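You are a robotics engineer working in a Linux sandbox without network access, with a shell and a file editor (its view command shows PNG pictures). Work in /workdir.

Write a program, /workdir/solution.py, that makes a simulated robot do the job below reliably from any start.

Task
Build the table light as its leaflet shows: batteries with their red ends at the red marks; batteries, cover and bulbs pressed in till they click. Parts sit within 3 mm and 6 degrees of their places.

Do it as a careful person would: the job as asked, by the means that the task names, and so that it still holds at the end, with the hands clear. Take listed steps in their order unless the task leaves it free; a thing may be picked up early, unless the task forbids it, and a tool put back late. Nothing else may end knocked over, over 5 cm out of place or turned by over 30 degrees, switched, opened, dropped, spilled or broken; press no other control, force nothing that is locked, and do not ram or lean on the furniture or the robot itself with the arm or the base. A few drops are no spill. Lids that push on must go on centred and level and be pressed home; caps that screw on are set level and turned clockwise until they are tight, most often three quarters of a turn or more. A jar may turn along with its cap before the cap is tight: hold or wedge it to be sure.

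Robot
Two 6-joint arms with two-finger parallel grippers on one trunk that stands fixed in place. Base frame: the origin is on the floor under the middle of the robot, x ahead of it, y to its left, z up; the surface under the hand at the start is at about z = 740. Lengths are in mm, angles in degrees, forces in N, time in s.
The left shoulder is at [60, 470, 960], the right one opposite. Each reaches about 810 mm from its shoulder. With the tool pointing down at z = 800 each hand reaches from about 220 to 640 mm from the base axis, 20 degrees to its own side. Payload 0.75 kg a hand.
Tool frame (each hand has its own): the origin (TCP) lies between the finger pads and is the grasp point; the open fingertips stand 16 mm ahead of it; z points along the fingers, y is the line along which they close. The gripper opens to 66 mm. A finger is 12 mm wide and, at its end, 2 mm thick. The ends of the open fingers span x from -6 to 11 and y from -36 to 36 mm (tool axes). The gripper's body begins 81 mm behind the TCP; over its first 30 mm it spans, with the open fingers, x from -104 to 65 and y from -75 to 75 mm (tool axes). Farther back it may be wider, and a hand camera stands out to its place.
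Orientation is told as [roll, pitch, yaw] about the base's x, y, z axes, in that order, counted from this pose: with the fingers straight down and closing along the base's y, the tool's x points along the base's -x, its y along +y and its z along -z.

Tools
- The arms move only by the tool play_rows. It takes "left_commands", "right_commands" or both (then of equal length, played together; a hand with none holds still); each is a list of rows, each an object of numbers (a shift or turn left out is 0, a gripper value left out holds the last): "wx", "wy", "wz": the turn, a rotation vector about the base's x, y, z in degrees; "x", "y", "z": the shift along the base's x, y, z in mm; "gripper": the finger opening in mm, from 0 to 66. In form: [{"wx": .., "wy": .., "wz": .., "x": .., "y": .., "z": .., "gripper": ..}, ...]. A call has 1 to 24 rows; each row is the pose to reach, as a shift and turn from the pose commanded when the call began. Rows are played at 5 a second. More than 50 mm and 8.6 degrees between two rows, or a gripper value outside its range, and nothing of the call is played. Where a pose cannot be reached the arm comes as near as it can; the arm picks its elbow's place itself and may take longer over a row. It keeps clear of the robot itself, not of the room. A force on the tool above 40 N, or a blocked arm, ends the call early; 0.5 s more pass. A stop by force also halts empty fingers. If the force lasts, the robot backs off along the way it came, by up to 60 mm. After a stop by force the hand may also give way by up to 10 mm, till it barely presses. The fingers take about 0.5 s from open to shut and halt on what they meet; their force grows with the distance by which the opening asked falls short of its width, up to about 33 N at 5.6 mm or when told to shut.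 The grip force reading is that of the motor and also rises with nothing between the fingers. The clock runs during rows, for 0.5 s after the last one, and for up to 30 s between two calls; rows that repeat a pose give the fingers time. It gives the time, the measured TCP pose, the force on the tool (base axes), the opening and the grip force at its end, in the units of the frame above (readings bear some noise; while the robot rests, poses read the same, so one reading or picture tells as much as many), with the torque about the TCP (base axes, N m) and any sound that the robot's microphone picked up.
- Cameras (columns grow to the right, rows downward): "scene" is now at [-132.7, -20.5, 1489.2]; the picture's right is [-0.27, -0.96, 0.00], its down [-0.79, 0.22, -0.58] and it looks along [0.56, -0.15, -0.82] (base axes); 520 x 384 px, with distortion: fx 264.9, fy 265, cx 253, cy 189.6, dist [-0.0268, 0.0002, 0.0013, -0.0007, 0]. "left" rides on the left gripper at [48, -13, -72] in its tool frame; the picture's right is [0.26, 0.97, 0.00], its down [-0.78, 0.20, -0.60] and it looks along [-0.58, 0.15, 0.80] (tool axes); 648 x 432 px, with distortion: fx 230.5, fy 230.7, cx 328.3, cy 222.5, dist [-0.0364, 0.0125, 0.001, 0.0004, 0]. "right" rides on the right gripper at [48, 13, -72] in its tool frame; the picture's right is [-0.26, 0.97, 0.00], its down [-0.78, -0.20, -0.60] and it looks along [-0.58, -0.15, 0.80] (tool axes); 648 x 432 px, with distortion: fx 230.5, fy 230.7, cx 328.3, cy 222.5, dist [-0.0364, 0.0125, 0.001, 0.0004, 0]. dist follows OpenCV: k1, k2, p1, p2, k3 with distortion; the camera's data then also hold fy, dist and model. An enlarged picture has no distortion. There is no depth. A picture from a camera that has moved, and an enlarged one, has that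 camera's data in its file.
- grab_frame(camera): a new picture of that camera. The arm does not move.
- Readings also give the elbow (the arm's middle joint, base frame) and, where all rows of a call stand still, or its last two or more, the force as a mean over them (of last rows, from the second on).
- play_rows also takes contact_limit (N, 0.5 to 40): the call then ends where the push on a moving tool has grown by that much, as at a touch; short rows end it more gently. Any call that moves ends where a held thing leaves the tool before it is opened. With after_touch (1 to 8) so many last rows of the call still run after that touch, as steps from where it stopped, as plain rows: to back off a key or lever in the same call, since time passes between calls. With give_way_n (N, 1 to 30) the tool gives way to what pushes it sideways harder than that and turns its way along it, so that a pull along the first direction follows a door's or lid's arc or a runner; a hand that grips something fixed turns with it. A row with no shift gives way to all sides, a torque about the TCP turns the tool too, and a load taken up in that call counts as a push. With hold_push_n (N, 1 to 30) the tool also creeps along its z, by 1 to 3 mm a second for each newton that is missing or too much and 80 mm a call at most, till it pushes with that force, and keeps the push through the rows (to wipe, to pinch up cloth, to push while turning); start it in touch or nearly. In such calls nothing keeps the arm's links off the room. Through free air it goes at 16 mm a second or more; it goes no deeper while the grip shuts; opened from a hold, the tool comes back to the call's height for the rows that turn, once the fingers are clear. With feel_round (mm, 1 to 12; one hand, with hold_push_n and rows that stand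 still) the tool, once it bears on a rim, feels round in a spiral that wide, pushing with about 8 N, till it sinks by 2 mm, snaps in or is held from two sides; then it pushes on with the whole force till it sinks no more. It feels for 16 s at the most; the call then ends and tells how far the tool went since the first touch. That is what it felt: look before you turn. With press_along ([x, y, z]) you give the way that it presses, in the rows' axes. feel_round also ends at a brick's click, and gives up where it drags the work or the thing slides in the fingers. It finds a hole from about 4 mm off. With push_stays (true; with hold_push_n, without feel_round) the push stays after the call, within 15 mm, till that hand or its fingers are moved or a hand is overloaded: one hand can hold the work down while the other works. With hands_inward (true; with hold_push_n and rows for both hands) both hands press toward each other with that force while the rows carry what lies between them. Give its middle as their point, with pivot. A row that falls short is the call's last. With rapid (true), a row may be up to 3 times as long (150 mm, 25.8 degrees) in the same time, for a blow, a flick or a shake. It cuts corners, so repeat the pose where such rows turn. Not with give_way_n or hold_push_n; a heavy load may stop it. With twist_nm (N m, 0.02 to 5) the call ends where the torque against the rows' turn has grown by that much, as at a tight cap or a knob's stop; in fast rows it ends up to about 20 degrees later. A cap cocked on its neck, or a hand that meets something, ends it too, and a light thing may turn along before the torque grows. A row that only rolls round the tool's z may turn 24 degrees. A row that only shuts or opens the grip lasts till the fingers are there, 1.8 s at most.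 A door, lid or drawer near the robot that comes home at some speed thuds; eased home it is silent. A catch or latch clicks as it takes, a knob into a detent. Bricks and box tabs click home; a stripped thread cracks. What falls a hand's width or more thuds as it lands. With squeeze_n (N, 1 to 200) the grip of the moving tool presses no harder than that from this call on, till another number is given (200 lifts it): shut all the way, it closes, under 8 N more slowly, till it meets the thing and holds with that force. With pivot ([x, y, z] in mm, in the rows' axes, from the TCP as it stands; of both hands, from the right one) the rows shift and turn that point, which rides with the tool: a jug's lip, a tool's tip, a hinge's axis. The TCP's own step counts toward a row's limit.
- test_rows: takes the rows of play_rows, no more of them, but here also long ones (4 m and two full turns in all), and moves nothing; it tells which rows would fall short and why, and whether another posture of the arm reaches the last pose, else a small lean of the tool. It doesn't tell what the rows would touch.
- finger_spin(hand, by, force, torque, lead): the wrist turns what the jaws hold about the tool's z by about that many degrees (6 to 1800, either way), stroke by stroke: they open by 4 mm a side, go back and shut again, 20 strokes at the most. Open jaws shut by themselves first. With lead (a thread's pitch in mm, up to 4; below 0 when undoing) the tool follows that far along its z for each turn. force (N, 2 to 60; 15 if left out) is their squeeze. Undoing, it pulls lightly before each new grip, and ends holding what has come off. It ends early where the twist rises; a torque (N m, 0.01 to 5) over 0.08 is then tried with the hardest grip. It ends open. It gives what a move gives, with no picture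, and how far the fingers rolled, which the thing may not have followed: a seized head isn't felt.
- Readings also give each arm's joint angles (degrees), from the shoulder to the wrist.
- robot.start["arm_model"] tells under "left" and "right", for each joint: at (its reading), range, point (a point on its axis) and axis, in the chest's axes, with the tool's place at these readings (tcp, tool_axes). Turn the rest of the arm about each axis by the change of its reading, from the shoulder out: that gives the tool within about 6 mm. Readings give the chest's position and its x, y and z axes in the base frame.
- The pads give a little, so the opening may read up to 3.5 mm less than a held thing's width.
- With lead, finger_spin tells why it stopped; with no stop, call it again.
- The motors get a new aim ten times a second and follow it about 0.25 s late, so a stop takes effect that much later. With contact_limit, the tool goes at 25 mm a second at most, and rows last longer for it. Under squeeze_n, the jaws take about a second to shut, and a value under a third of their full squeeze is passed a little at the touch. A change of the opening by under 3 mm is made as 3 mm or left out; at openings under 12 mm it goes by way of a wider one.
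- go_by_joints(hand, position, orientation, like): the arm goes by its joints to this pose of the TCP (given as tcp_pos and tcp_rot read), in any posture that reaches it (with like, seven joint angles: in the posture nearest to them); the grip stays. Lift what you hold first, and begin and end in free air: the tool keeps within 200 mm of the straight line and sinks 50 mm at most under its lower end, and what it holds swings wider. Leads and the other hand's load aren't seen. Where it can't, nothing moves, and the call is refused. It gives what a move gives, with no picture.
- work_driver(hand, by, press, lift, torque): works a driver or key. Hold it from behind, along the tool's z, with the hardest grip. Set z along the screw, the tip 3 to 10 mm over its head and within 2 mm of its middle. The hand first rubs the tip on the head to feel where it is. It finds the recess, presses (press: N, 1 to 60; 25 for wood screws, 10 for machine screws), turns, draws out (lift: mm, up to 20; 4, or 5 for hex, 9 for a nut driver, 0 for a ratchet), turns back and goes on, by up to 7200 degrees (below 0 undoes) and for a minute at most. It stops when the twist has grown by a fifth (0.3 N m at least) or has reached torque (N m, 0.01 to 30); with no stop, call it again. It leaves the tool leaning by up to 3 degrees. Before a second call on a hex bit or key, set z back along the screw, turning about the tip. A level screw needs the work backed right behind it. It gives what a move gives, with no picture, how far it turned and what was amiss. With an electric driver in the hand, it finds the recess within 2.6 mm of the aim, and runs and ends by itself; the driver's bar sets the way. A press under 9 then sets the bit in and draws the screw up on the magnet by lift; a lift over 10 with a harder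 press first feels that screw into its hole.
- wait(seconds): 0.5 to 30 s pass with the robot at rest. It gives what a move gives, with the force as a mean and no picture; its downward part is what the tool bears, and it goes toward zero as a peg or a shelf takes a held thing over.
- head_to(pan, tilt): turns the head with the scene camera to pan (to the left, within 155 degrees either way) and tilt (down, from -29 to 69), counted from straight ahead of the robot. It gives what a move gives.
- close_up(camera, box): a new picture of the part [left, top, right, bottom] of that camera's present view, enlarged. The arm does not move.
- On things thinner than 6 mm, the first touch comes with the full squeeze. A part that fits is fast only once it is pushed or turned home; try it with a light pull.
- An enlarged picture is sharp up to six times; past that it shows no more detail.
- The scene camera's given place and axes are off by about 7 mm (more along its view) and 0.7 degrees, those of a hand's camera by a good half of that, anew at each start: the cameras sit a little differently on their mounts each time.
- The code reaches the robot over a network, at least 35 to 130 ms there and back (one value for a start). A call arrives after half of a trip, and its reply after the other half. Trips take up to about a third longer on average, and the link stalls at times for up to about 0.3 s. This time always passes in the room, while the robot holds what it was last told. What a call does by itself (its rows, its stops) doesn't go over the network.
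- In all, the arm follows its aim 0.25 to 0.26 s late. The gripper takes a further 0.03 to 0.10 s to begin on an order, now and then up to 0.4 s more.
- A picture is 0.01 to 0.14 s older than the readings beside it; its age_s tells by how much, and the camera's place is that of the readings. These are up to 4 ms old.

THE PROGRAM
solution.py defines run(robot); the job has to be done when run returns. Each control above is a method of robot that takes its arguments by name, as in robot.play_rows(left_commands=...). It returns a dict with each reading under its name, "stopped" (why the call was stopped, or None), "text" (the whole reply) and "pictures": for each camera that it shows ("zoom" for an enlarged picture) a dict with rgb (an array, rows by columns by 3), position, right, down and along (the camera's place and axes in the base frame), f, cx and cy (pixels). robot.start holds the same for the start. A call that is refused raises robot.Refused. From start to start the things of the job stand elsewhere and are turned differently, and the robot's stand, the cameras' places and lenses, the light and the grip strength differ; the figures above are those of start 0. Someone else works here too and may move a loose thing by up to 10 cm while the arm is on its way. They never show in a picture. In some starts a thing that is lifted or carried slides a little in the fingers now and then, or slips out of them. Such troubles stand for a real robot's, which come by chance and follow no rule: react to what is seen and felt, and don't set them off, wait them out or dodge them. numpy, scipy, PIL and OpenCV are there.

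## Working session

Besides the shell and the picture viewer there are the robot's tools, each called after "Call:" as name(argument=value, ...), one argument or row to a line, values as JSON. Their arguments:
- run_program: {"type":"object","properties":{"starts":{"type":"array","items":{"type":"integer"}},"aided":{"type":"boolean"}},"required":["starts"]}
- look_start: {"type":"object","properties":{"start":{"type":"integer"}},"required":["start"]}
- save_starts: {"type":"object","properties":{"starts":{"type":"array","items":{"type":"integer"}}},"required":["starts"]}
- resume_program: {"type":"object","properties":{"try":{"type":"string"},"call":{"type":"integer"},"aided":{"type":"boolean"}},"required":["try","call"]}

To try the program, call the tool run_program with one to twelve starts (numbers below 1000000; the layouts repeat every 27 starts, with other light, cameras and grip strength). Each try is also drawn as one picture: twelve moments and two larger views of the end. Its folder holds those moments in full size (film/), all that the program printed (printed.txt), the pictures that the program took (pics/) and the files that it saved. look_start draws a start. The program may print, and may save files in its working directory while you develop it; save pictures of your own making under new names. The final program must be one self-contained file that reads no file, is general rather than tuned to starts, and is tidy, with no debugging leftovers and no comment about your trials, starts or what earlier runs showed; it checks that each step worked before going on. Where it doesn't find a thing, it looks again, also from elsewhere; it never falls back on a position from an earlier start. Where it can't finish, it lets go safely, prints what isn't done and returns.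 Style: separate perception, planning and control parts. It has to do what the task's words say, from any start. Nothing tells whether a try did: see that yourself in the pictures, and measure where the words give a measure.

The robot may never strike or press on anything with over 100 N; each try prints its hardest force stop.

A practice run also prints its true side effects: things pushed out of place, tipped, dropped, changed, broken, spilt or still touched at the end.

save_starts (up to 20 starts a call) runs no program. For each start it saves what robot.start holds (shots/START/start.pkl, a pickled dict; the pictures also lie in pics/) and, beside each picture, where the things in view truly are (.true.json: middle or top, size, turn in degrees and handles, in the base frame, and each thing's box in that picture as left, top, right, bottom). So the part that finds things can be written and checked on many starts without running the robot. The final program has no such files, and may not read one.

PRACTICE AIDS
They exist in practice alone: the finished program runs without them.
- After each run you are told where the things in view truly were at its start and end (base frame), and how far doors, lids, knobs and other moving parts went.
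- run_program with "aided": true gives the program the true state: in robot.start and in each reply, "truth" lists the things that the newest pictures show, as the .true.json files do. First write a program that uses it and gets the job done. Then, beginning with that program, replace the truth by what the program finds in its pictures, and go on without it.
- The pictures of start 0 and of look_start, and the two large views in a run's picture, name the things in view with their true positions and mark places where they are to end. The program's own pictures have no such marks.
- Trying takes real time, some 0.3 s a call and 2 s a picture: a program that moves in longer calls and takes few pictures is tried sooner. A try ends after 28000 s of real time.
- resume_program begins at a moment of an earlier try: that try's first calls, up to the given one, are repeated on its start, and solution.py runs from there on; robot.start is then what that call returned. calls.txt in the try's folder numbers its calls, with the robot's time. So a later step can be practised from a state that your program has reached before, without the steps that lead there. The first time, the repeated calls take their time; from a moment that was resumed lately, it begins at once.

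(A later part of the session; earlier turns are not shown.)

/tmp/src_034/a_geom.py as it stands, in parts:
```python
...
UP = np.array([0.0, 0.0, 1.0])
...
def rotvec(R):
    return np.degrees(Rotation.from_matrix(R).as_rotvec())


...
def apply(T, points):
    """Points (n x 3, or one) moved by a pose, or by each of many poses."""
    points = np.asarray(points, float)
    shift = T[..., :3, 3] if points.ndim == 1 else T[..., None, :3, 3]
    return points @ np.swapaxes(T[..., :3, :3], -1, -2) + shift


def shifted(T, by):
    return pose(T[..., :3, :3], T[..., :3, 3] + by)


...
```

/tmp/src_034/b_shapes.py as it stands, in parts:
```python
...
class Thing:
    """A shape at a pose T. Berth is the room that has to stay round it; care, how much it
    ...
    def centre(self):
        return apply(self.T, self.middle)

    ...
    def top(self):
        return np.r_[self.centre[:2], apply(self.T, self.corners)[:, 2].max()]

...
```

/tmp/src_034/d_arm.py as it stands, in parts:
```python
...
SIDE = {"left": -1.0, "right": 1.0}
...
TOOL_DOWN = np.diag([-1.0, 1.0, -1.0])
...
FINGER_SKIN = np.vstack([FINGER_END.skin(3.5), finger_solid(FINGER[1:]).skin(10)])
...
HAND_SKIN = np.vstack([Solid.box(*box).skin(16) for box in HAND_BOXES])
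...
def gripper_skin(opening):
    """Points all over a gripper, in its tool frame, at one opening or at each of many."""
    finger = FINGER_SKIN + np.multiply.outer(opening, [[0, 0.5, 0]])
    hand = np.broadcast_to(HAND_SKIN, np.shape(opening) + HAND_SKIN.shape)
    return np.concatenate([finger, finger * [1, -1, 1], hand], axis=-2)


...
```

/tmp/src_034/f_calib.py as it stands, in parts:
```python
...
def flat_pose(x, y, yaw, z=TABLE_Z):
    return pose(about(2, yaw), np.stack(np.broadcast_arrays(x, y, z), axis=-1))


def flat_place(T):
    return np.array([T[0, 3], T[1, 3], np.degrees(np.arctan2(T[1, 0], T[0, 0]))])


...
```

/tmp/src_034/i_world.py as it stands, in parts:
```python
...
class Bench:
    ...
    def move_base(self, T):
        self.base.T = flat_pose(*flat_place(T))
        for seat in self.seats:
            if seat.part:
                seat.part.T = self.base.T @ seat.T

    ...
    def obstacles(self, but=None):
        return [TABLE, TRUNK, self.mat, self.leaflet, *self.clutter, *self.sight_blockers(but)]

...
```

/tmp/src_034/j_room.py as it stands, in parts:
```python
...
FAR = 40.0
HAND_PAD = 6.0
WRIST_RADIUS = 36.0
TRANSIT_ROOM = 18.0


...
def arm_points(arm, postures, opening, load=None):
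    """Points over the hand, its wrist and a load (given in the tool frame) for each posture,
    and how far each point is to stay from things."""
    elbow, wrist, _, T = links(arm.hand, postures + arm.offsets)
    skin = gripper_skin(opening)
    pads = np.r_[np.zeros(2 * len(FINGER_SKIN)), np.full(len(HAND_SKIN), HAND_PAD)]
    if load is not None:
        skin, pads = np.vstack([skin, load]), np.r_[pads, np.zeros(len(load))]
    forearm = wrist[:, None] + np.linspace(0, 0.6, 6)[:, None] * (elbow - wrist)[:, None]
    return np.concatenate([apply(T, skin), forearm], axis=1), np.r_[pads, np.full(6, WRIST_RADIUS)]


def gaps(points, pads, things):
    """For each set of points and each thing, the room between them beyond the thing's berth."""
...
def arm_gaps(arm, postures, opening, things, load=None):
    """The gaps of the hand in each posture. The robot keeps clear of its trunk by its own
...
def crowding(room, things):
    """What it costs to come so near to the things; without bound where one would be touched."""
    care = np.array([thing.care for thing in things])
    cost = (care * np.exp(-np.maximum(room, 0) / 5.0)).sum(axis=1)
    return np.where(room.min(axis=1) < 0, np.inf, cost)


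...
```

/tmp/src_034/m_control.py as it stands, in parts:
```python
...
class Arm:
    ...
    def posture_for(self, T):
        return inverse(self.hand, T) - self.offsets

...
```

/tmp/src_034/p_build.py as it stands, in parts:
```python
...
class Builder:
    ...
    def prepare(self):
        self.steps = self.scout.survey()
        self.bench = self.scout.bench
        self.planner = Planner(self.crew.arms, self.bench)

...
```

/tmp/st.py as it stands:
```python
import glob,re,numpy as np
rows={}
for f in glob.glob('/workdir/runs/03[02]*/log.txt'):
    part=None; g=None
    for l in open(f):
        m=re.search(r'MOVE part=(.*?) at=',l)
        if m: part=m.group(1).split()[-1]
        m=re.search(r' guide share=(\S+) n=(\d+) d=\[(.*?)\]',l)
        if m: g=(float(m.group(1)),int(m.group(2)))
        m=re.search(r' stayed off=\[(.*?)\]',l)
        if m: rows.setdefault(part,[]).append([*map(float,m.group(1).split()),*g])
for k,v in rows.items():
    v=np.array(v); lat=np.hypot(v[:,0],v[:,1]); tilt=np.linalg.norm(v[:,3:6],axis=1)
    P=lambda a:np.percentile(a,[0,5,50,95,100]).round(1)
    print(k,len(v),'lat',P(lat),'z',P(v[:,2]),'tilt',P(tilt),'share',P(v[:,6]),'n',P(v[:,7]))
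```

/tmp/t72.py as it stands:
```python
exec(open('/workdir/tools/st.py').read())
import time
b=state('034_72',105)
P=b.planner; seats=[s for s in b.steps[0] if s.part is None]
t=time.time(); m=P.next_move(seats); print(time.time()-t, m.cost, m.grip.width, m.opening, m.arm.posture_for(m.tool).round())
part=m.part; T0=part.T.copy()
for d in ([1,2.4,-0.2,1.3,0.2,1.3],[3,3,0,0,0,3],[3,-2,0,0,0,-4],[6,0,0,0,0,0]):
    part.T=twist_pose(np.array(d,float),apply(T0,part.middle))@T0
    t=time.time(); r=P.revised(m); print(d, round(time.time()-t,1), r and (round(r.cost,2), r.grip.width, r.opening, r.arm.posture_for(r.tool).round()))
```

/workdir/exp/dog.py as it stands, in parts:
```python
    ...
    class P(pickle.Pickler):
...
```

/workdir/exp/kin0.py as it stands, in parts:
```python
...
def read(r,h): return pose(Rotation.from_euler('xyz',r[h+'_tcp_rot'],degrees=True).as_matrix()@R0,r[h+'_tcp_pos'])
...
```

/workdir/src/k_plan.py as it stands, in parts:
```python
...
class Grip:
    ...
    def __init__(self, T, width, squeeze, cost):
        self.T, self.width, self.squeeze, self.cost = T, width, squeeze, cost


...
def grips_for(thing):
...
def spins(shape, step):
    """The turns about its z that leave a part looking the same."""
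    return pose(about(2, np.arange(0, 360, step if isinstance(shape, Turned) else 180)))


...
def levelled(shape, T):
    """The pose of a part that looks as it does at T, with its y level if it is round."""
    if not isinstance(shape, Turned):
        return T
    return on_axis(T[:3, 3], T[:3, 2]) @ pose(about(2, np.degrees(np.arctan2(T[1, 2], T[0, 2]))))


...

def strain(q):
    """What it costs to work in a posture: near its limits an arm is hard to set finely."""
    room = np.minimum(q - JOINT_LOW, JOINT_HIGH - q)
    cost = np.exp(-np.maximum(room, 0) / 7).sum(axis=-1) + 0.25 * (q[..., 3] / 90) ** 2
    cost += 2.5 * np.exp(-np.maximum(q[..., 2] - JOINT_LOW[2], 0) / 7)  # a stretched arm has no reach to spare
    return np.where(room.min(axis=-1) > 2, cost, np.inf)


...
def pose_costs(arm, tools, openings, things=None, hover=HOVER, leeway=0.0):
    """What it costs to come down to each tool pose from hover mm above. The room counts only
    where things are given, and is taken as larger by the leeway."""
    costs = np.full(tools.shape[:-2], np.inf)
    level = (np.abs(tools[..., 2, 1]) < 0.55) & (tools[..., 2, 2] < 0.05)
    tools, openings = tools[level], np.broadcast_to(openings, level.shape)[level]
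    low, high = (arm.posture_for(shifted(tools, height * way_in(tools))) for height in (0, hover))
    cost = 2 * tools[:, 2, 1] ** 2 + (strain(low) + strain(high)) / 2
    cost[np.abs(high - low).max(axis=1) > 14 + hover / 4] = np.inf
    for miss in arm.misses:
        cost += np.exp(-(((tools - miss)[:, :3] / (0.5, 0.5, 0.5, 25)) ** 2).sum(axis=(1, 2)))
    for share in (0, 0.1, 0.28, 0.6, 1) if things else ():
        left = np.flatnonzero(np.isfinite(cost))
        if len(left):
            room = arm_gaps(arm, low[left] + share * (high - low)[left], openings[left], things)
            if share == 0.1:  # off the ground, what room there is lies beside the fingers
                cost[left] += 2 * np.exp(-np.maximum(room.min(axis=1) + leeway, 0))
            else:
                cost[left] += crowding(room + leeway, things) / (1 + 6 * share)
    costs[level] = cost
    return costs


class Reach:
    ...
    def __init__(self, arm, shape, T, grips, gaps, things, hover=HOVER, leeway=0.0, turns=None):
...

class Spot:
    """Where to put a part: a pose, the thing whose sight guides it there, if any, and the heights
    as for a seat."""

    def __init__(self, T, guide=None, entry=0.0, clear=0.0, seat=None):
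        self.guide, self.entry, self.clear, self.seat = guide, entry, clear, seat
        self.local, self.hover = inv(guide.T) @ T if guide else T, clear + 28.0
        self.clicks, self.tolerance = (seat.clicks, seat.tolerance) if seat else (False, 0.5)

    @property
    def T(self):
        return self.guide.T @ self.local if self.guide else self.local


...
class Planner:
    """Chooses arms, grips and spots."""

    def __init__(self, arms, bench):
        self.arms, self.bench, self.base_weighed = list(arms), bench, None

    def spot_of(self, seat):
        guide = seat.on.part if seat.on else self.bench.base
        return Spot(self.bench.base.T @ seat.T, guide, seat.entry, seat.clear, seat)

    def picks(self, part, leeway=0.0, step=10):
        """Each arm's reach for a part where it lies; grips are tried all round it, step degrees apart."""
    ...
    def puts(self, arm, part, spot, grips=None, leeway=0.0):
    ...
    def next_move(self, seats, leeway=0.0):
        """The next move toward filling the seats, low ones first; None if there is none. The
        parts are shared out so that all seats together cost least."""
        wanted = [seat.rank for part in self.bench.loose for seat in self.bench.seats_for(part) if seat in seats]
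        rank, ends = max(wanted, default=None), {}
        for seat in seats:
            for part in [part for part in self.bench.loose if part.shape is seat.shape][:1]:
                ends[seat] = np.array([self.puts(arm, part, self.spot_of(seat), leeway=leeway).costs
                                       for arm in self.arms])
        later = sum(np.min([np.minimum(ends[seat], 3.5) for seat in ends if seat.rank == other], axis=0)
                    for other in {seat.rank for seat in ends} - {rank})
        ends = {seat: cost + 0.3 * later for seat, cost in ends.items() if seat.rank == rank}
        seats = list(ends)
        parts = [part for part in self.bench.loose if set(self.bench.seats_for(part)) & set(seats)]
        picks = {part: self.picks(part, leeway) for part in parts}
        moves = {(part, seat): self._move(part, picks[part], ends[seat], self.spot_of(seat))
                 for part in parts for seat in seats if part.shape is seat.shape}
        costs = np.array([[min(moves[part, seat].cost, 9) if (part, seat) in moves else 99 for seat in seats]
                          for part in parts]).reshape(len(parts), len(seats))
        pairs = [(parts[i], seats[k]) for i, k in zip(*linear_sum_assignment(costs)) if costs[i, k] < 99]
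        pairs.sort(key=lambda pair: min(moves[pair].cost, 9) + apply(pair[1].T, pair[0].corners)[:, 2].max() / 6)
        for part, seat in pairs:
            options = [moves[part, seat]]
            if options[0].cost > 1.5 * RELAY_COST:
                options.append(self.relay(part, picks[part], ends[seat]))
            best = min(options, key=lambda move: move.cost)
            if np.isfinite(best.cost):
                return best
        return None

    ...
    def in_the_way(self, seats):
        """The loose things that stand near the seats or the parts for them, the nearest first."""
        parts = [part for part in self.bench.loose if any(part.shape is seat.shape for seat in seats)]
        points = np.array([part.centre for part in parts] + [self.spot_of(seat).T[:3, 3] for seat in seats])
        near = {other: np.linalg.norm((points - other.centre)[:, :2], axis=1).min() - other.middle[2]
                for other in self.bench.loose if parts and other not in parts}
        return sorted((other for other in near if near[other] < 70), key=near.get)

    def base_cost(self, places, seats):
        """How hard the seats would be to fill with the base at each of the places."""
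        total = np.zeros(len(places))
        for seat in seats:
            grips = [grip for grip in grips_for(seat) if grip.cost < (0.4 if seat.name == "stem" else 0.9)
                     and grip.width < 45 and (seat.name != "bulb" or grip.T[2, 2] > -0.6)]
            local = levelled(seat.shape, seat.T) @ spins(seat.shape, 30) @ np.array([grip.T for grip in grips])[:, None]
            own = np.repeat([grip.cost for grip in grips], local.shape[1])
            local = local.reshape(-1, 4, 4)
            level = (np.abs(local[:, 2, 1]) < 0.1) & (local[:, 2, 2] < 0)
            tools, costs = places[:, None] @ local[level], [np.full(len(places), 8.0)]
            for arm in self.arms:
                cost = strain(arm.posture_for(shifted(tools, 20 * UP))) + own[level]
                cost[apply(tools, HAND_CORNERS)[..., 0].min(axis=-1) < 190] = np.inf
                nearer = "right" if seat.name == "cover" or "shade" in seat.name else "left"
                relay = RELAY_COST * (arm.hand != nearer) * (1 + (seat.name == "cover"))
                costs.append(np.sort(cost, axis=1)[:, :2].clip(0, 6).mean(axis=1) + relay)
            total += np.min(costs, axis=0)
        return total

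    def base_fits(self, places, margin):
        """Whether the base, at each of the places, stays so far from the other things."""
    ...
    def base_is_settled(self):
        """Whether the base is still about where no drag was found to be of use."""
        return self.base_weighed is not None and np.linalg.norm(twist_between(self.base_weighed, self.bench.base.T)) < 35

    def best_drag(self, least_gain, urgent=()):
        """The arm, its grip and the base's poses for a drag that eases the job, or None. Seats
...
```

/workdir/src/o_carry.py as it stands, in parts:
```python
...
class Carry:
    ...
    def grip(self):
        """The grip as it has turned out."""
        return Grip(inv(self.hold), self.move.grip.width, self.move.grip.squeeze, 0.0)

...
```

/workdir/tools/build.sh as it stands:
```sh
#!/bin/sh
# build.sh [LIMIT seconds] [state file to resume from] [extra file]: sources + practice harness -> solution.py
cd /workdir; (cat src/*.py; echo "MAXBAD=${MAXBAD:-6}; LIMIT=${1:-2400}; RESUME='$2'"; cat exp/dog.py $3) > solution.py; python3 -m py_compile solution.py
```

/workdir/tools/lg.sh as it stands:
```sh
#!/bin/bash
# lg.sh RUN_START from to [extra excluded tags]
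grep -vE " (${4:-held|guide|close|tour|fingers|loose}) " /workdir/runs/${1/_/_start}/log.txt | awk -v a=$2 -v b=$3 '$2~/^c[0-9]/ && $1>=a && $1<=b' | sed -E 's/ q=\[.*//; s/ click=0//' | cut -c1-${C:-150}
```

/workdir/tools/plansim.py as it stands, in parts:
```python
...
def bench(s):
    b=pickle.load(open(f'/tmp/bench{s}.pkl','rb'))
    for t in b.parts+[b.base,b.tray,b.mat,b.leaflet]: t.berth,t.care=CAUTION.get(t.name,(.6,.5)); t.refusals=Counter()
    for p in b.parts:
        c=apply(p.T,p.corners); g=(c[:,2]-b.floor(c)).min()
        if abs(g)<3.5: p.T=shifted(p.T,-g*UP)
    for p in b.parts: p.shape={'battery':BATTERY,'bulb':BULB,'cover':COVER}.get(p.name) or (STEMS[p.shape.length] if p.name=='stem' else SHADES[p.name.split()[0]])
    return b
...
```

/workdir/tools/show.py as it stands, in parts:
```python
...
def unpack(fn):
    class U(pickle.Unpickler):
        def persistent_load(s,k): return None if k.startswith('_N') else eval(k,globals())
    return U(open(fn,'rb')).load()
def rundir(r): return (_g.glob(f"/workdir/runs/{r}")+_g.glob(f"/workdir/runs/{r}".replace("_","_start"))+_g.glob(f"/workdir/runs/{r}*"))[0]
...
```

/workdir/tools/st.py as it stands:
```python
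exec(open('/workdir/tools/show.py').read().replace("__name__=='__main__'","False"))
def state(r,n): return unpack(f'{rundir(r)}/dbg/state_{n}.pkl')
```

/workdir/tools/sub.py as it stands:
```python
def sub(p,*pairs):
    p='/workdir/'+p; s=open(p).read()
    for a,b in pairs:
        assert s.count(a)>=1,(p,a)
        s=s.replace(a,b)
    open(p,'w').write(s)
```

```bash
cd /workdir && cat > /tmp/e3.py <<'EOF'
exec(open('/workdir/tools/sub.py').read())
sub('src/k_plan.py',
('def strain(q):','def strain(q, leeway=0.0):'),
('    return np.where(room.min(axis=-1) > 2, cost, np.inf)','    return np.where(room.min(axis=-1) > 2 - 0.4 * leeway, cost, np.inf)'),
('(strain(low) + strain(high)) / 2','(strain(low, leeway) + strain(high, leeway)) / 2'))
EOF
python3 /tmp/e3.py && MAXBAD=12 tools/build.sh 4800 && python3 /tmp/t72.py;  C=170 tools/lg.sh 034_48 0 2000 | grep -E "MOVE|drag|TROUBLE|base" | cut -c1-150 | tail -42
```

```text
1.4660255908966064 6.649637870329041 50.2 62.2 [ 38.  68.  47. -58.  42.  84.]
[1, 2.4, -0.2, 1.3, 0.2, 1.3] 0.5 (np.float64(7.82), 50.2, np.float64(62.2), array([ 38.,  69.,  46., -62.,  44.,  87.]))
[3, 3, 0, 0, 0, 3] 0.5 (np.float64(11.06), 14.0, np.float64(17.0), array([ 31.,  69.,  36., -18.,  47., 140.]))
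[3, -2, 0, 0, 0, -4] 0.1 (np.float64(7.35), 50.2, np.float64(62.2), array([ 37.,  67.,  49., -59.,  37.,  82.]))
[6, 0, 0, 0, 0, 0] 0.5 (np.float64(8.22), 50.2, np.float64(62.2), array([ 37.,  69.,  44., -56.,  42.,  81.]))
61 c55 115s dragfrom share=0.84 d=[-0.9 -1.0 0.3 0.2 0.1 -0.0] at=[512.6 -27.1 23.4] to=[450 4.2 -6.6]
78 c71 136s dragged off=[8.2 -6.0 -0.5 -0.4 -0.4 -0.5] f=[-3.4 -9.0 1.4] w=21.80
79 c85 144s base share=0.93 place=[459.4 0.3 -3.7]
80 c85 144s MOVE part=battery at=[580 145 755] arm=left cost=1.27 to=[463 -27 779] seat=True
118 c115 181s MOVE part=battery at=[332 129 747] arm=right cost=2.81 to=[405 -24 779] seat=True
159 c163 235s base share=0.90 place=[459.9 1.0 -3.5]
161 c163 235s MOVE part=cover at=[331 -283 758] arm=right cost=0.57 to=[460 -26 770] seat=True
197 c202 276s base share=0.86 place=[459.7 1.1 -3.6]
198 c202 276s MOVE part=stem at=[392 267 778] arm=left cost=0.13 to=[363 35 752] seat=True
238 c230 320s MOVE part=stem at=[642 156 778] arm=left cost=0.40 to=[562 19.0 752] seat=True
280 c259 356s MOVE part=stem at=[321 258 780] arm=left cost=0.09 to=[411 30 752] seat=True
325 c290 397s MOVE part=stem at=[587 333 788] arm=left cost=0.17 to=[512 23 752] seat=True
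369 c321 434s MOVE part=stem at=[663 250 798] arm=left cost=0.13 to=[461 28 752] seat=True
458 c396 515s base share=0.79 place=[462 0.9 -3.6]
460 c396 515s MOVE part=bulb at=[638 345 755] arm=left cost=1.29 to=[463 29 844] seat=True
505 c430 568s TROUBLE why=bulb: no click here, so it is tried elsewhere
533 c452 599s TROUBLE why=bulb: no click here, so it is tried elsewhere
552 c467 617s MOVE part=bulb at=[338 199 756] arm=left cost=1.97 to=[461 28 844] seat=True
595 c501 675s TROUBLE why=bulb: no click here, so it is tried elsewhere
614 c517 700s MOVE part=bulb at=[376 125 747] arm=left cost=3.94 to=[461 29 844] seat=True
664 c562 762s MOVE part=bulb at=[494 293 756] arm=left cost=4.93 to=[412 29 824] seat=True
704 c594 810s MOVE part=bulb at=[350 366 755] arm=left cost=5.28 to=[362 32 804] seat=True
744 c638 858s base share=0.79 place=[460.7 0.9 -3.5]
746 c638 858s MOVE part=red shade at=[601 -285 769] arm=right cost=0.25 to=[364 35 798] seat=True
813 c686 921s MOVE part=yellow shade at=[359 -408 768] arm=right cost=0.39 to=[413 30 818] seat=True
860 c718 965s MOVE part=purple shade at=[672 -234 768] arm=right cost=1.79 to=[512 24 818] seat=True
910 c755 1011s MOVE part=green shade at=[659 -300 769] arm=right cost=0.63 to=[462 28 838] seat=True
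979 c816 1076s base share=0.88 place=[462.3 0.9 -3.5]
994 c835 1093s base share=0.87 place=[462.5 0.9 -3.5]
1009 c843 1105s TROUBLE why=UPSET no way is found to bring a blue shade to its place
1010 c854 1110s base share=0.86 place=[462.3 1.0 -3.5]
1025 c873 1128s base share=0.85 place=[462.5 0.9 -3.5]
1041 c892 1144s base share=0.86 place=[462.4 0.9 -3.5]
1057 c900 1157s TROUBLE why=UPSET no way is found to bring a blue shade to its place
1058 c911 1162s base share=0.87 place=[462.4 0.9 -3.5]
1074 c930 1179s base share=0.86 place=[462.5 0.9 -3.5]
1090 c949 1196s base share=0.87 place=[462.5 0.9 -3.5]
1107 c957 1209s TROUBLE why=UPSET no way is found to bring a blue shade to its place
1108 c968 1214s base share=0.85 place=[462.4 0.9 -3.5]
1123 c987 1231s base share=0.87 place=[462.5 0.9 -3.5]
1140 c1006 1248s base share=0.87 place=[462.4 0.9 -3.5]
1155 c1014 1260s TROUBLE why=UPSET no way is found to bring a blue shade to its place
```

```bash
cd /workdir && ls runs/034_start48/dbg | grep state | tr '\n' ' '; cat > /tmp/t48.py <<'EOF'
exec(open('/workdir/tools/st.py').read())
import time
b=state('034_48',52); P=b.planner; bench=P.bench
print(flat_place(bench.base.T), flat_place(bench.tray.T), flat_place(bench.mat.T))
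print([(p.name,p.centre[:2].round()) for p in bench.loose if abs(p.centre[1])<200])
seats=bench.seats
here = flat_place(bench.base.T)
middle = (bench.tray.centre[1] + bench.mat.centre[1]) / 2
places = np.array([(x, y, here[2] + turn) for x in np.arange(330, max(here[0], 450) + 1, 24) for y in middle + np.arange(-100, 101, 20) for turn in range(-90, 91, 15)])
places = places[P.base_fits(flat_pose(*places.T), 9)]
effort = np.linalg.norm((places - here) / (200, 200, 45), axis=1)
t=time.time(); c=P.base_cost(flat_pose(*places.T), seats); print(len(places),time.time()-t, P.base_cost(bench.base.T[None],seats))
for i in np.argsort(c+effort)[:25]: print(places[i].round(), c[i].round(1), effort[i].round(1))
r=P.best_drag(4.0); print(flat_place(r[2][-1]))
for s in seats: print(s.name, P.base_cost(r[2][-1:], [s]).round(2), end='; ')
EOF
python3 /tmp/t48.py
```

```text
state_115.pkl state_163.pkl state_202.pkl state_230.pkl state_259.pkl state_290.pkl state_321.pkl state_396.pkl state_467.pkl state_517.pkl state_52.pkl state_562.pkl state_594.pkl state_638.pkl state_686.pkl state_718.pkl state_755.pkl state_805.pkl state_843.pkl state_900.pkl state_957.pkl [512.59 -27.11  23.42] [506.06 264.87  -0.03] [ 512.73 -296.4     0.02]
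[('stem', array([641., 154.])), ('bulb', array([338., 194.])), ('battery', array([332., 129.])), ('battery', array([581., 145.])), ('bulb', array([376., 125.]))]
98 0.30315279960632324 [12.03]
[450.   4.  -7.] 3.9 0.8
[426. -16.  98.] 2.9 1.7
[450. -16.  -7.] 4.2 0.7
[450.  24.  -7.] 4.2 0.8
[426. -16.  68.] 4.2 1.1
[450.   4.   8.] 4.9 0.5
[450. -16.  98.] 3.7 1.7
[450. -16.  83.] 4.1 1.4
[426. -16. 113.] 3.4 2.0
[450. -16. -37.] 4.1 1.4
[426. -16. -67.] 3.5 2.0
[450.  24.   8.] 5.1 0.5
[450. -36.  -7.] 5.1 0.7
[474.   4.  -7.] 5.4 0.7
[474. -16.  -7.] 5.6 0.7
[474. -16. -22.] 5.3 1.0
[474.   4. -22.] 5.3 1.0
[450.  44.   8.] 5.9 0.6
[450. -16. 113.] 4.4 2.0
[450. -16. -67.] 4.8 2.0
[474. -16.  98.] 5.1 1.7
[450. -16.   8.] 6.6 0.5
[450. -36. -37.] 5.8 1.4
[474.  24.  -7.] 6.5 0.7
[450. -56.  -7.] 6.6 0.8
[450.     4.23  -6.58]
battery [0.31]; battery [0.72]; cover [0.25]; stem [0.03]; stem [0.04]; stem [0.03]; stem [0.06]; stem [0.26]; bulb [0.2]; bulb [0.14]; bulb [0.16]; bulb [0.18]; bulb [0.25]; red shade [0.03]; yellow shade [0.06]; green shade [0.2]; purple shade [0.33]; blue shade [0.62]; 
```

```bash
cd /workdir && cat > /tmp/t48b.py <<'EOF'
exec(open('/workdir/tools/st.py').read())
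for n in (638,805):
    b=state('034_48',n); P=b.planner; bench=P.bench
    for seat in b.steps[4]:
        if seat.part: continue
        part=[p for p in bench.loose if p.shape is seat.shape][0]
        for arm in P.arms:
            r=P.puts(arm,part,P.spot_of(seat)); print(n,seat.name,arm.hand,r.costs.round(1))
seat=b.steps[4][-1]; spot=P.spot_of(seat); arm=P.arms[1]
things=bench.obstacles(but=part)
for g in grips_for(part):
    tools=levelled(part.shape,spot.T)@spins(part.shape,10)@g.T
    c0=pose_costs(arm,tools,g.width+6,None,spot.hover)
    ok=np.flatnonzero(np.isfinite(c0)); out=[]
    for i in ok:
        room=np.min([arm_gaps(arm,arm.posture_for(shifted(tools[i],h*UP))[None],g.width+6,things)[0] for h in (0,5,15,30)],axis=0)
        out.append(f"{i*10}:{c0[i]:.1f}/{things[room.argmin()].name[:3]}{room.min():.0f}")
    print(rotvec(TOOL_DOWN@g.T[:3,:3]).round()[1], ' '.join(out))
EOF
python3 /tmp/t48b.py
```

```text
638 red shade left [0.2 0.1 0.1 0.2 0.8 inf inf inf 0.1 0.2 0.6 0.8]
638 red shade right [inf 0.3 0.2 0.3 inf inf inf inf 0.3 0.2 0.7 1. ]
638 yellow shade left [0.3 0.2 0.1 0.2 0.8 inf inf inf 0.2 0.2 0.2 0.3]
638 yellow shade right [inf inf 0.3 0.4 inf inf inf inf 0.8 0.2 0.3 0.3]
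638 green shade left [inf 0.6 0.1 0.2 0.8 inf inf inf 0.4 0.2 0.2 0.3]
638 green shade right [inf inf 1.1 0.4 inf inf inf inf inf 0.4 0.2 0.4]
638 purple shade left [inf inf 0.7 0.4 2.3 inf inf inf inf 0.3 0.6 1.7]
638 purple shade right [inf inf inf 2.2 inf inf inf inf inf inf 0.8 1.8]
638 blue shade left [inf inf inf inf 3.2 inf inf inf inf inf 3.2 2.2]
638 blue shade right [inf inf inf inf inf inf inf inf inf inf inf 2.2]
805 blue shade left [inf inf inf inf inf inf inf inf inf inf inf inf]
805 blue shade right [inf inf inf inf inf inf inf inf inf inf inf inf]
0.0 
-10.0 
-20.0 
-30.0 
-40.0 20:0.7/gre-21 30:0.3/pur-16 40:0.3/pur-16 50:0.3/pur-15 60:0.3/pur-12 70:0.8/pur-10
-50.0 10:0.4/gre-23 20:0.3/gre-21 30:0.3/pur-17 60:0.3/pur-14 70:0.3/pur-9 80:0.5/pur-7
-65.0 0:0.8/gre-23 10:0.4/gre-20 20:0.5/gre-22 30:1.0/gre-20 60:0.8/pur-14 70:0.4/pur-9 80:0.4/pur-5
-80.0 10:0.7/gre-20 20:0.7/gre-23 30:1.0/gre-19 60:0.8/bas-14 70:0.6/pur-8 80:0.7/ste-2
12.0 
25.0 
40.0 200:0.5/pur-12 210:0.4/pur-16 240:0.3/pur-11 250:0.5/pur-10
55.0 180:1.2/gre-19 190:0.3/gre-23 200:0.3/gre-21 210:0.7/gre-20 240:0.6/pur-15 250:0.3/pur-9 260:0.4/pur-6
```

```bash
cd /workdir && cat > /tmp/e4.py <<'EOF'
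exec(open('/workdir/tools/sub.py').read())
sub('src/j_room.py',
('''WRIST_RADIUS = 36.0
''','''WRIST_RADIUS = 36.0
SKIN_PADS = np.r_[np.zeros(2 * len(FINGER_SKIN)), np.full(len(HAND_SKIN), 6.0)]  # the hand's body is known less well
'''),
('HAND_PAD = 6.0\n',''),
('''    skin = gripper_skin(opening)
    pads = np.r_[np.zeros(2 * len(FINGER_SKIN)), np.full(len(HAND_SKIN), HAND_PAD)]
''','''    skin, pads = gripper_skin(opening), SKIN_PADS
'''))
sub('src/k_plan.py',
('''        self.arms, self.bench, self.base_weighed = list(arms), bench, None
''','''        self.arms, self.bench, self.base_weighed = list(arms), bench, None
        self.approaches = {seat: approaches(seat, bench.seats) for seat in bench.seats}
'''),
('''class Spot:
''','''def approaches(seat, seats):
    """The usual tool poses for filling a seat, in the base's frame, and what each costs once the
    seats of the earlier steps, and the others of its own step, are filled."""
    grips = [grip for grip in grips_for(seat) if grip.cost < (0.4 if seat.name == "stem" else 0.9)
             and grip.width < 45 and (seat.name != "bulb" or grip.T[2, 2] > -0.6)]
    tools = levelled(seat.shape, seat.T) @ spins(seat.shape, 20) @ np.array([grip.T for grip in grips])[:, None]
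    which, turn = np.nonzero((np.abs(tools[..., 2, 1]) < 0.1) & (tools[..., 2, 2] < 0))
    tools, costs = tools[which, turn], np.array([grips[i].cost for i in which])
    if seat.on or seat.name == "stem":
        last = max(i for i, other in enumerate(seats) if other.name.split()[-1] == seat.name.split()[-1])
        things = [Thing(other.name, other.shape, other.T) for other in seats[:last + 1]
                  if np.linalg.norm(other.T[:2, 3] - seat.T[:2, 3]) > 1]
        skins = apply(tools, gripper_skin(np.array([grips[i].width + 6 for i in which])))
        costs += np.minimum(crowding(gaps(skins, SKIN_PADS, things), things), 2.5)
    return tools, costs


class Spot:
'''),
('''            grips = [grip for grip in grips_for(seat) if grip.cost < (0.4 if seat.name == "stem" else 0.9)
                     and grip.width < 45 and (seat.name != "bulb" or grip.T[2, 2] > -0.6)]
            local = levelled(seat.shape, seat.T) @ spins(seat.shape, 30) @ np.array([grip.T for grip in grips])[:, None]
            own = np.repeat([grip.cost for grip in grips], local.shape[1])
            local = local.reshape(-1, 4, 4)
            level = (np.abs(local[:, 2, 1]) < 0.1) & (local[:, 2, 2] < 0)
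            tools, costs = places[:, None] @ local[level], [np.full(len(places), 8.0)]
            for arm in self.arms:
                cost = strain(arm.posture_for(shifted(tools, 20 * UP))) + own[level]
''','''            local, own = self.approaches[seat]
            tools, costs = places[:, None] @ local, [np.full(len(places), 8.0)]
            for arm in self.arms:
                cost = strain(arm.posture_for(shifted(tools, 20 * UP))) + own
'''),
('''        pairs.sort(key=lambda pair: min(moves[pair].cost, 9) + apply(pair[1].T, pair[0].corners)[:, 2].max() / 6)
        for part, seat in pairs:
''','''
        def turn(part, seat):
            """Low and awkward seats come early, and parts that are awkward to pick up late."""
            pick = min(9, *(reach.costs.min() for reach in picks[part]))
            height = apply(seat.T, part.corners)[:, 2].max()
            return (pick + min(moves[part, seat].cost, 9)) / 2 - 2 * min(ends[seat].min(), 4) + height / 6

        for part, seat in sorted(pairs, key=lambda pair: turn(*pair)):
'''),
('''The next move toward filling the seats, low ones first; None if there is none. The
        parts are shared out so that all seats together cost least.''','''The next move toward filling the seats, or None. The parts are shared out so that all
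        seats together cost least.'''))
EOF
python3 /tmp/e4.py && grep -n "HAND_PAD" src/*.py; grep -n "def resume" -A22 exp/dog.py; cat tools/plansim.py | head -70
```

```text
59:def resume(b):
60-    if not hasattr(b,'bench'):
61-        b.bench=b.scout.bench; b.planner.base_weighed=None
62-        for a in b.crew.arms: a.misses=[]; a.astray=False
63-        for s in b.bench.seats: s.tolerance=.9 if 'shade' in s.name else .45
64-    for t in [*b.bench.parts,b.bench.base]:
65-        t.__dict__.setdefault('refusals',Counter())
66-    for s in b.bench.seats: s.rank=s.on.shape.length if s.name=='bulb' else 0
67-    for s in b.bench.seats: s.__dict__.setdefault('mute',False)
68-    b.scout.marks=[]
69-    for a in b.crew.arms: a.clicked=False
70-    try: b.build()
71-    except Trouble as t: print('Stopped',t)
72-    b.finish()
"""kinematic walk through the whole job on saved benches"""
exec(open('/workdir/tools/lib.py').read())
ST=pickle.load(open('/workdir/shots/0/start.pkl','rb'))
class A:
    def __init__(s,h): s.hand,s.offsets,s.q,s.misses=h,np.zeros(6),READY,[]
    def view_from(s,T):
        L=ST['pictures'][s.hand]; m=inv(forward(s.hand,read_posture(ST,s.hand)))@said_pose(L); return View(L['rgb'],1.1*L['f'],(L['cx'],L['cy']),T@m,finger_blinds(m,66.))
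    def tool_at(s,q): return forward(s.hand,q)
    def posture_for(s,T): return inverse(s.hand,T)
def bench(s):
    b=pickle.load(open(f'/tmp/bench{s}.pkl','rb'))
    for t in b.parts+[b.base,b.tray,b.mat,b.leaflet]: t.berth,t.care=CAUTION.get(t.name,(.6,.5)); t.refusals=Counter()
    for p in b.parts:
        c=apply(p.T,p.corners); g=(c[:,2]-b.floor(c)).min()
        if abs(g)<3.5: p.T=shifted(p.T,-g*UP)
    for p in b.parts: p.shape={'battery':BATTERY,'bulb':BULB,'cover':COVER}.get(p.name) or (STEMS[p.shape.length] if p.name=='stem' else SHADES[p.name.split()[0]])
    return b
def why(P,p,free):
    b=P.bench; g=grips_for(p); th=b.obstacles(but=p); o=f'\n      {p.name} {p.centre.round()} axis {p.T[:3,2].round(2)} '
    for a in P.arms:
        tools=levelled(p.shape,p.T)@spins(p.shape,10)@np.array([x.T for x in g])[:,None]; k=np.isfinite(pose_costs(a,tools,0.))
        pt=np.isfinite(np.min([P.puts(a,p,P.spot_of(x)).costs for x in free if x.shape is p.shape],axis=0))
        if k.any():
            w=np.array([x.width+3 for x in g])[np.nonzero(k)[0]]
            room=np.min([arm_gaps(a,a.posture_for(shifted(tools[k],h*way_in(tools[k]))),w,th) for h in(0,11,25,45)],axis=0); i=room.min(axis=1).argmax()
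            o+=f"{a.hand}: ik{k.sum()} {th[room[i].argmin()].name} {room[i].min():.1f} pick {np.flatnonzero(np.isfinite(P.picks(p)[P.arms.index(a)].costs))}"
        o+=f" {a.hand[0]}put {pt.sum()}; "
    return o+f'rest {len(P.resting_spots(p))}\n   '
for s in map(int,sys.argv[1:] if __name__=='__main__' else ()):
    b=bench(s); steps=building_steps(list(SHADES),[60.,80.,100.,80.,60.]); b.seats=sum(steps,[]); P=Planner([A(h) for h in SIDE],b); t0=time.time()
    out=[f'{s}: {flat_place(b.base.T).round()} c{P.base_cost(b.base.T[None],b.seats)[0]:.0f}']
    for k in range(3):
        d=P.best_drag(2.5)
        if not d: break
        b.move_base(d[2][-1]); out.append(f'drag {d[0].hand[0]} {flat_place(b.base.T).round()} c{P.base_cost(b.base.T[None],b.seats)[0]:.0f}')
    for step in steps:
        for n in range(16):
            free=[x for x in step if not x.part and not(x.on and not x.on.part)]; parts=[p for p in b.loose if any(x.shape is p.shape for x in free)]
            if not parts: break
            m=P.next_move(free) or P.next_move(free,2.5); tag=''
            if not m and n<len(step)+5: m=next((x for x in map(P.clearing_move,P.in_the_way(free)) if x),None); tag='CLEAR'
            if not m: out.append('!!'+''.join(why(P,p,free) for p in parts)); break
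            if not m.spot.seat and not tag: tag='>'
            if tag or m.cost>3 or os.environ.get('ALL'): out.append(f'{tag}{m.part.name[:3]}{m.arm.hand[0].upper()}{m.cost:.1f}'+'e'*int(abs(m.grip.T[2,1])>.9)+'h'*(not m.spot.seat and m.spot.guide is not None))
            m.part.T=m.spot.T
            if m.spot.seat: m.spot.seat.part=m.part
    print(' '.join(out),f'{time.time()-t0:.0f}s',flush=True)
```

```bash
cd /workdir && python3 - <<'EOF'
exec(open('/workdir/tools/sub.py').read())
sub('exp/dog.py',("    b.scout.marks=[]\n","    b.scout.marks=[]\n    b.planner.approaches={s:approaches(s,b.bench.seats) for s in b.bench.seats}\n"))
open('tools/st.py','w').write('''exec(open('/workdir/tools/show.py').read().replace("__name__=='__main__'","False"))
def state(r,n):
    b=unpack(f'{rundir(r)}/dbg/state_{n}.pkl'); b.planner.approaches={s:approaches(s,b.bench.seats) for s in b.bench.seats}
    return b
''')
EOF
MAXBAD=12 tools/build.sh 4800 && python3 /tmp/t48.py | tail -29 | head -12;  python3 /tmp/t48.py | tail -2; cat > /tmp/t48c.py <<'EOF'
exec(open('/workdir/tools/st.py').read())
b=state('034_48',638); P=b.planner
for k in range(8):
    seats=[s for s in b.steps[4] if not s.part]
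    if not seats: break
    m=P.next_move(seats); print(m.part.name,m.arm.hand,m.cost,bool(m.spot.seat)); m.part.T=m.spot.T
    if m.spot.seat: m.spot.seat.part=m.part
print([(s.name,len(t),np.sort(c)[:12].round(1)) for s,(t,c) in P.approaches.items()][3:])
EOF
python3 /tmp/t48c.py | cut -c1-900
```

```text
[('stem', array([641., 154.])), ('bulb', array([338., 194.])), ('battery', array([332., 129.])), ('battery', array([581., 145.])), ('bulb', array([376., 125.]))]
98 0.4511251449584961 [22.7]
[450. -16.  83.] 10.4 1.4
[426. -16.  98.] 10.8 1.7
[450.  44.   8.] 12.1 0.6
[450. -16.  98.] 11.6 1.7
[426. -16. 113.] 11.5 2.0
[426. -16.  68.] 12.7 1.1
[450.   4.  -7.] 13.2 0.8
[450.  24.  -7.] 13.2 0.8
[450.   4.   8.] 13.5 0.5
[450. -16.  68.] 13.0 1.0
[450.   -15.77  83.42]
battery [1.19]; battery [0.53]; cover [0.29]; stem [2.57]; stem [1.05]; stem [0.08]; stem [0.08]; stem [0.07]; bulb [0.51]; bulb [0.36]; bulb [0.15]; bulb [0.28]; bulb [0.2]; red shade [0.03]; yellow shade [0.03]; green shade [0.04]; purple shade [0.36]; blue shade [2.54]; red shade right 0.2639073911976634 True
blue shade right 6.588354087692421 False
blue shade left 3.960258967200151 True
yellow shade right 0.35947613862500727 True
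purple shade right 2.19964748413663 True
green shade right 0.6822743710764296 True
[('stem', 72, array([0. , 0. , 0. , 0.1, 0.1, 0.1, 0.1, 0.2, 0.2, 0.2, 0.2, 0.2])), ('stem', 72, array([0. , 0. , 0. , 0.1, 0.1, 0.2, 0.2, 0.2, 0.2, 0.2, 0.2, 0.2])), ('stem', 72, array([0. , 0. , 0. , 0. , 0. , 0. , 0.1, 0.1, 0.1, 0.1, 0.1, 0.1])), ('stem', 72, array([0. , 0. , 0. , 0.1, 0.1, 0.2, 0.2, 0.2, 0.2, 0.2, 0.2, 0.2])), ('stem', 72, array([0. , 0. , 0. , 0.1, 0.1, 0.1, 0.1, 0.2, 0.2, 0.2, 0.2, 0.2])), ('bulb', 108, array([0. , 0. , 0. , 0. , 0. , 0. , 0. , 0.1, 0.1, 0.1, 0.1, 0.1])), ('bulb', 108, array([0.1, 0.1, 0.1, 0.1, 0.1, 0.1, 0.1, 0.1, 0.1, 0.2, 0.2, 0.2])), ('bulb', 108, array([0. , 0. , 0. , 0. , 0.1, 0.1, 0.1, 0.1, 0.1, 0.1, 0.1, 0.1])), ('bulb', 108, array([0.1, 0.1, 0.1, 0.1, 0.1, 0.1, 0.1, 0.1, 0.1, 0.2, 0.2, 0.2])), ('bulb', 108, array([0. , 0. , 0. , 0. , 0. , 0. , 0. , 0.1, 0.1, 0.1, 0.1, 0.1])), ('red shade', 144, array([0. , 0. , 0. , 0. , 0.1, 0.1, 0.1, 0.1
```

```bash
cd /workdir && python3 - <<'EOF'
import re
exec(open('/workdir/tools/sub.py').read())
s=open('src/k_plan.py').read()
a=s.index('def approaches('); b=s.index('class Spot:')
s=s[:a]+'''def approaches(steps):
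    """For each seat: the usual tool poses for filling it, in the base's frame, and what each costs
    among the parts that are in place by then."""
    parts = {seat: Thing(seat.name, seat.shape, seat.T) for step in steps for seat in step}
    turns = {seat: (number, -seat.rank, parts[seat].top[2]) for number, step in enumerate(steps) for seat in step}
    found = {}
    for seat in parts:
        grips = [grip for grip in grips_for(seat) if grip.cost < (0.4 if seat.name == "stem" else 0.9)
                 and grip.width < 45 and (seat.name != "bulb" or grip.T[2, 2] > -0.6)]
        tools = levelled(seat.shape, seat.T) @ spins(seat.shape, 20) @ np.array([grip.T for grip in grips])[:, None]
        which, spin = np.nonzero((np.abs(tools[..., 2, 1]) < 0.1) & (tools[..., 2, 2] < 0))
        tools, grips = tools[which, spin], [grips[i] for i in which]
        things = [parts[other] for other in parts if other is not seat and turns[other] <= turns[seat]]
        skins = apply(tools, gripper_skin(np.array([grip.width + 6 for grip in grips])))
        tightness = np.minimum(crowding(gaps(skins, SKIN_PADS, things), things), 3.0) if things else 0.0
        found[seat] = tools, tightness + np.array([grip.cost for grip in grips])
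    return found


'''+s[b:]
open('src/k_plan.py','w').write(s)
sub('src/k_plan.py',('def __init__(self, arms, bench):','def __init__(self, arms, bench, steps):'),
 ('{seat: approaches(seat, bench.seats) for seat in bench.seats}','approaches(steps)'))
sub('src/p_build.py',('Planner(self.crew.arms, self.bench)','Planner(self.crew.arms, self.bench, self.steps)'))
sub('exp/dog.py',('{s:approaches(s,b.bench.seats) for s in b.bench.seats}','approaches(b.steps)'))
sub('tools/st.py',('{s:approaches(s,b.bench.seats) for s in b.bench.seats}','approaches(b.steps)'))
sub('tools/plansim.py',('for h in SIDE],b)','for h in SIDE],b,steps)'))
EOF
MAXBAD=12 tools/build.sh 4800 && python3 /tmp/t48.py > /tmp/o.txt; sed -n 3,12p /tmp/o.txt; tail -2 /tmp/o.txt; ls runs | grep -E "^03[34]" | tr '\n' ' '
```

```text
98 0.5121865272521973 [18.03]
[426. -16.  98.] 8.9 1.7
[450. -16.  83.] 9.6 1.4
[450. -16.  -7.] 10.6 0.7
[450.   4.  -7.] 10.6 0.8
[450. -36.  -7.] 11.0 0.7
[450. -16.  98.] 10.2 1.7
[450.  44.   8.] 12.0 0.6
[426. -16. 113.] 10.6 2.0
[450.  24.  -7.] 11.9 0.8
[426.   -15.77  98.42]
battery [0.63]; battery [0.23]; cover [0.43]; stem [0.37]; stem [0.16]; stem [0.06]; stem [0.07]; stem [0.03]; bulb [2.34]; bulb [0.81]; bulb [0.51]; bulb [0.56]; bulb [0.57]; red shade [0.16]; yellow shade [0.16]; green shade [0.17]; purple shade [0.33]; blue shade [1.31]; 033_start33 033_start37 033_start38 033_start39 033_start46 033_start52 033_start55 033_start63 033_start69 033_start74 033_start77 033_start85 034_start48 034_start49 034_start51 034_start53 034_start54 034_start56 034_start64 034_start68 034_start70 034_start72 034_start94 034_start98 
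```

```bash
cd /workdir && cat > tools/walk.py <<'EOF'
"""kinematic walk through the whole job from a run's first checkpoint"""
exec(open('/workdir/tools/st.py').read())
import time
for r in sys.argv[1:]:
    n=min(int(f.split('_')[-1][:-4]) for f in _g.glob(rundir(r)+'/dbg/state_*.pkl'))
    B=state(r,n); P=B.planner; b=P.bench; t0=time.time()
    out=[f'{r}: {flat_place(b.base.T).round()} c{P.base_cost(b.base.T[None],b.seats)[0]:.0f}']
    def drag(d):
        if d: b.move_base(d[2][-1]); out.append(f'drag {d[0].hand[0]} {flat_place(b.base.T).round()} c{P.base_cost(b.base.T[None],[s for s in b.seats if not s.part])[0]:.0f}')
        return d
    total=0
    for step in B.steps:
        for n in range(16):
            free=[x for x in step if not x.part]
            if not free: break
            for k in range(4):
                if P.base_is_settled() or not drag(P.best_drag(4.0)): break
            m=P.next_move(free) or P.next_move(free,2.5); tag=''
            if not m and drag(P.best_drag(1.0,urgent=free)): m=P.next_move(free)
            if not m and n<len(step)+5: m=next((x for x in map(P.clearing_move,P.in_the_way(free)) if x),None); tag='CLEAR'
            if not m: out.append('!!'+free[0].name); break
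            if not m.spot.seat and not tag: tag='>'
            if m.spot.seat: total+=m.cost
            if tag or m.cost>4.5: out.append(f'{tag}{m.part.name[:3]}{m.arm.hand[0].upper()}{m.cost:.1f}')
            m.part.T=m.spot.T
            if m.spot.seat: b.seat(m.part,m.spot.seat)
    print(' '.join(out),f'T{total:.0f} {time.time()-t0:.0f}s',flush=True)
EOF
ls runs | grep -E "^03[34]" | sed 's/start//' | OMP_NUM_THREADS=1 timeout 2400 xargs -P2 -n1 python3 tools/walk.py > /tmp/walk1.txt 2>&1; cat /tmp/walk1.txt | cut -c1-220
```

```text
Still running in the background as job /tmp/bash_jobs.1000/88fffcb481b3 (pid 9102).
```

```bash
cd /workdir; cat /tmp/walk1.txt | cut -c1-220; ls /tmp/bash_jobs.1000/88fffcb481b3; pgrep -fa walk.py | head
```

```text
033_33: [ 358.   32. -162.] c9 steL4.8 >bulL6.5 T20 99s
033_37: [ 438. -117.   -1.] c15 drag r [378. -81. -16.] c8 >bulL6.6 >bulL6.0 T15 104s
033_38: [502.  23.  33.] c18 drag r [402.  -8. -12.] c8 >steL5.4 T16 88s
033_39: [505.  26. -21.] c27 drag l [402.  -8.  -6.] c8 T17 91s
033_46: [435.  23.  90.] c9 CLEARbulL2.2 >batL5.7 >bluR4.9 T20 89s
033_52: [ 408. -115.  -21.] c16 drag l [378. -97. -21.] c11 >bulL5.4 >bulL6.3 T18 100s
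033_63: [ 370.  -22. -140.] c10 >bulL6.6 T14 95s
033_55: [366. -34. 170.] c6 >steL5.5 bulR4.5 >bulL5.8 >bulR5.8 T18 111s
033_74: [ 462.   24. -157.] c11 >bulL5.2 T17 79s
033_69: [415.  33. 160.] c12 >batL5.5 drag l [426. -33. 175.] c7 T13 88s
033_77: [471. -54.  -9.] c15 drag l [450. -23.  -9.] c11 >bulL6.5 >bulL5.4 bulL5.1 T21 85s
033_85: [552. -29.  94.] c35 drag r [378. -23. 139.] c8 bulL4.8 T19 119s
034_48: [513. -27.  23.] c18 drag r [426. -16.  98.] c9 bulL5.3 bulL4.7 >bulL6.6 T25 89s
034_49: [494. -81.  87.] c20 drag r [450. -69. 102.] c14 >batL6.7 bulR4.6 >bulL12.2 >bulL8.7 T24 93s
034_51: [ 604. -107.  -92.] c49 drag r [450. -96. 178.] c19 >batL5.9 >batL7.2 >bulL5.4 >bulR6.6 T17 88s
034_53: [471.   8. -24.] c14 drag l [426. -25.  -9.] c9 >bulL5.4 T16 85s
034_54: [ 514. -182.  163.] c32 drag r [ 402. -107.  178.] c15 >batL5.5 >batL6.7 bulR4.6 >bulL5.3 T20 92s
034_56: [ 498.   13. -148.] c16 drag l [ 402.  -14. -178.] c7 >batL5.4 T17 88s
034_64: [ 439. -117.   -1.] c15 drag r [354. -61. -16.] c6 >bulL6.0 >bulL6.2 T14 116s
034_68: [392. -63. -16.] c8 >bulL5.9 T18 94s
034_72: [532. -54.  11.] c25 drag r [426. -24.  86.] c9 >batL6.8 T19 92s
034_70: [ 412. -111.  -46.] c16 drag l [354. -57. -16.] c6 >bulL6.3 >bulL6.6 T15 113s
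034_94: [518.  44. 145.] c22 drag l [ 450.  -32. -170.] c10 T22 74s
034_98: [459. -65. 171.] c15 drag l [378.  -8. 171.] c6 >bulL6.0 >bulL5.5 T13 105s
pid
rc
stderr
stdout
waiter
```

```bash
cd /workdir
MAXBAD=12 tools/build.sh 4800 && rm -rf /tmp/src_035 && cp -r src /tmp/src_035 && python3 -c "import ast;ast.parse(open('solution.py').read())" && df -h /workdir | tail -1 && du -sh runs
```

```text
/dev/vda        252G   34G   48G  42% /
32G	runs
```

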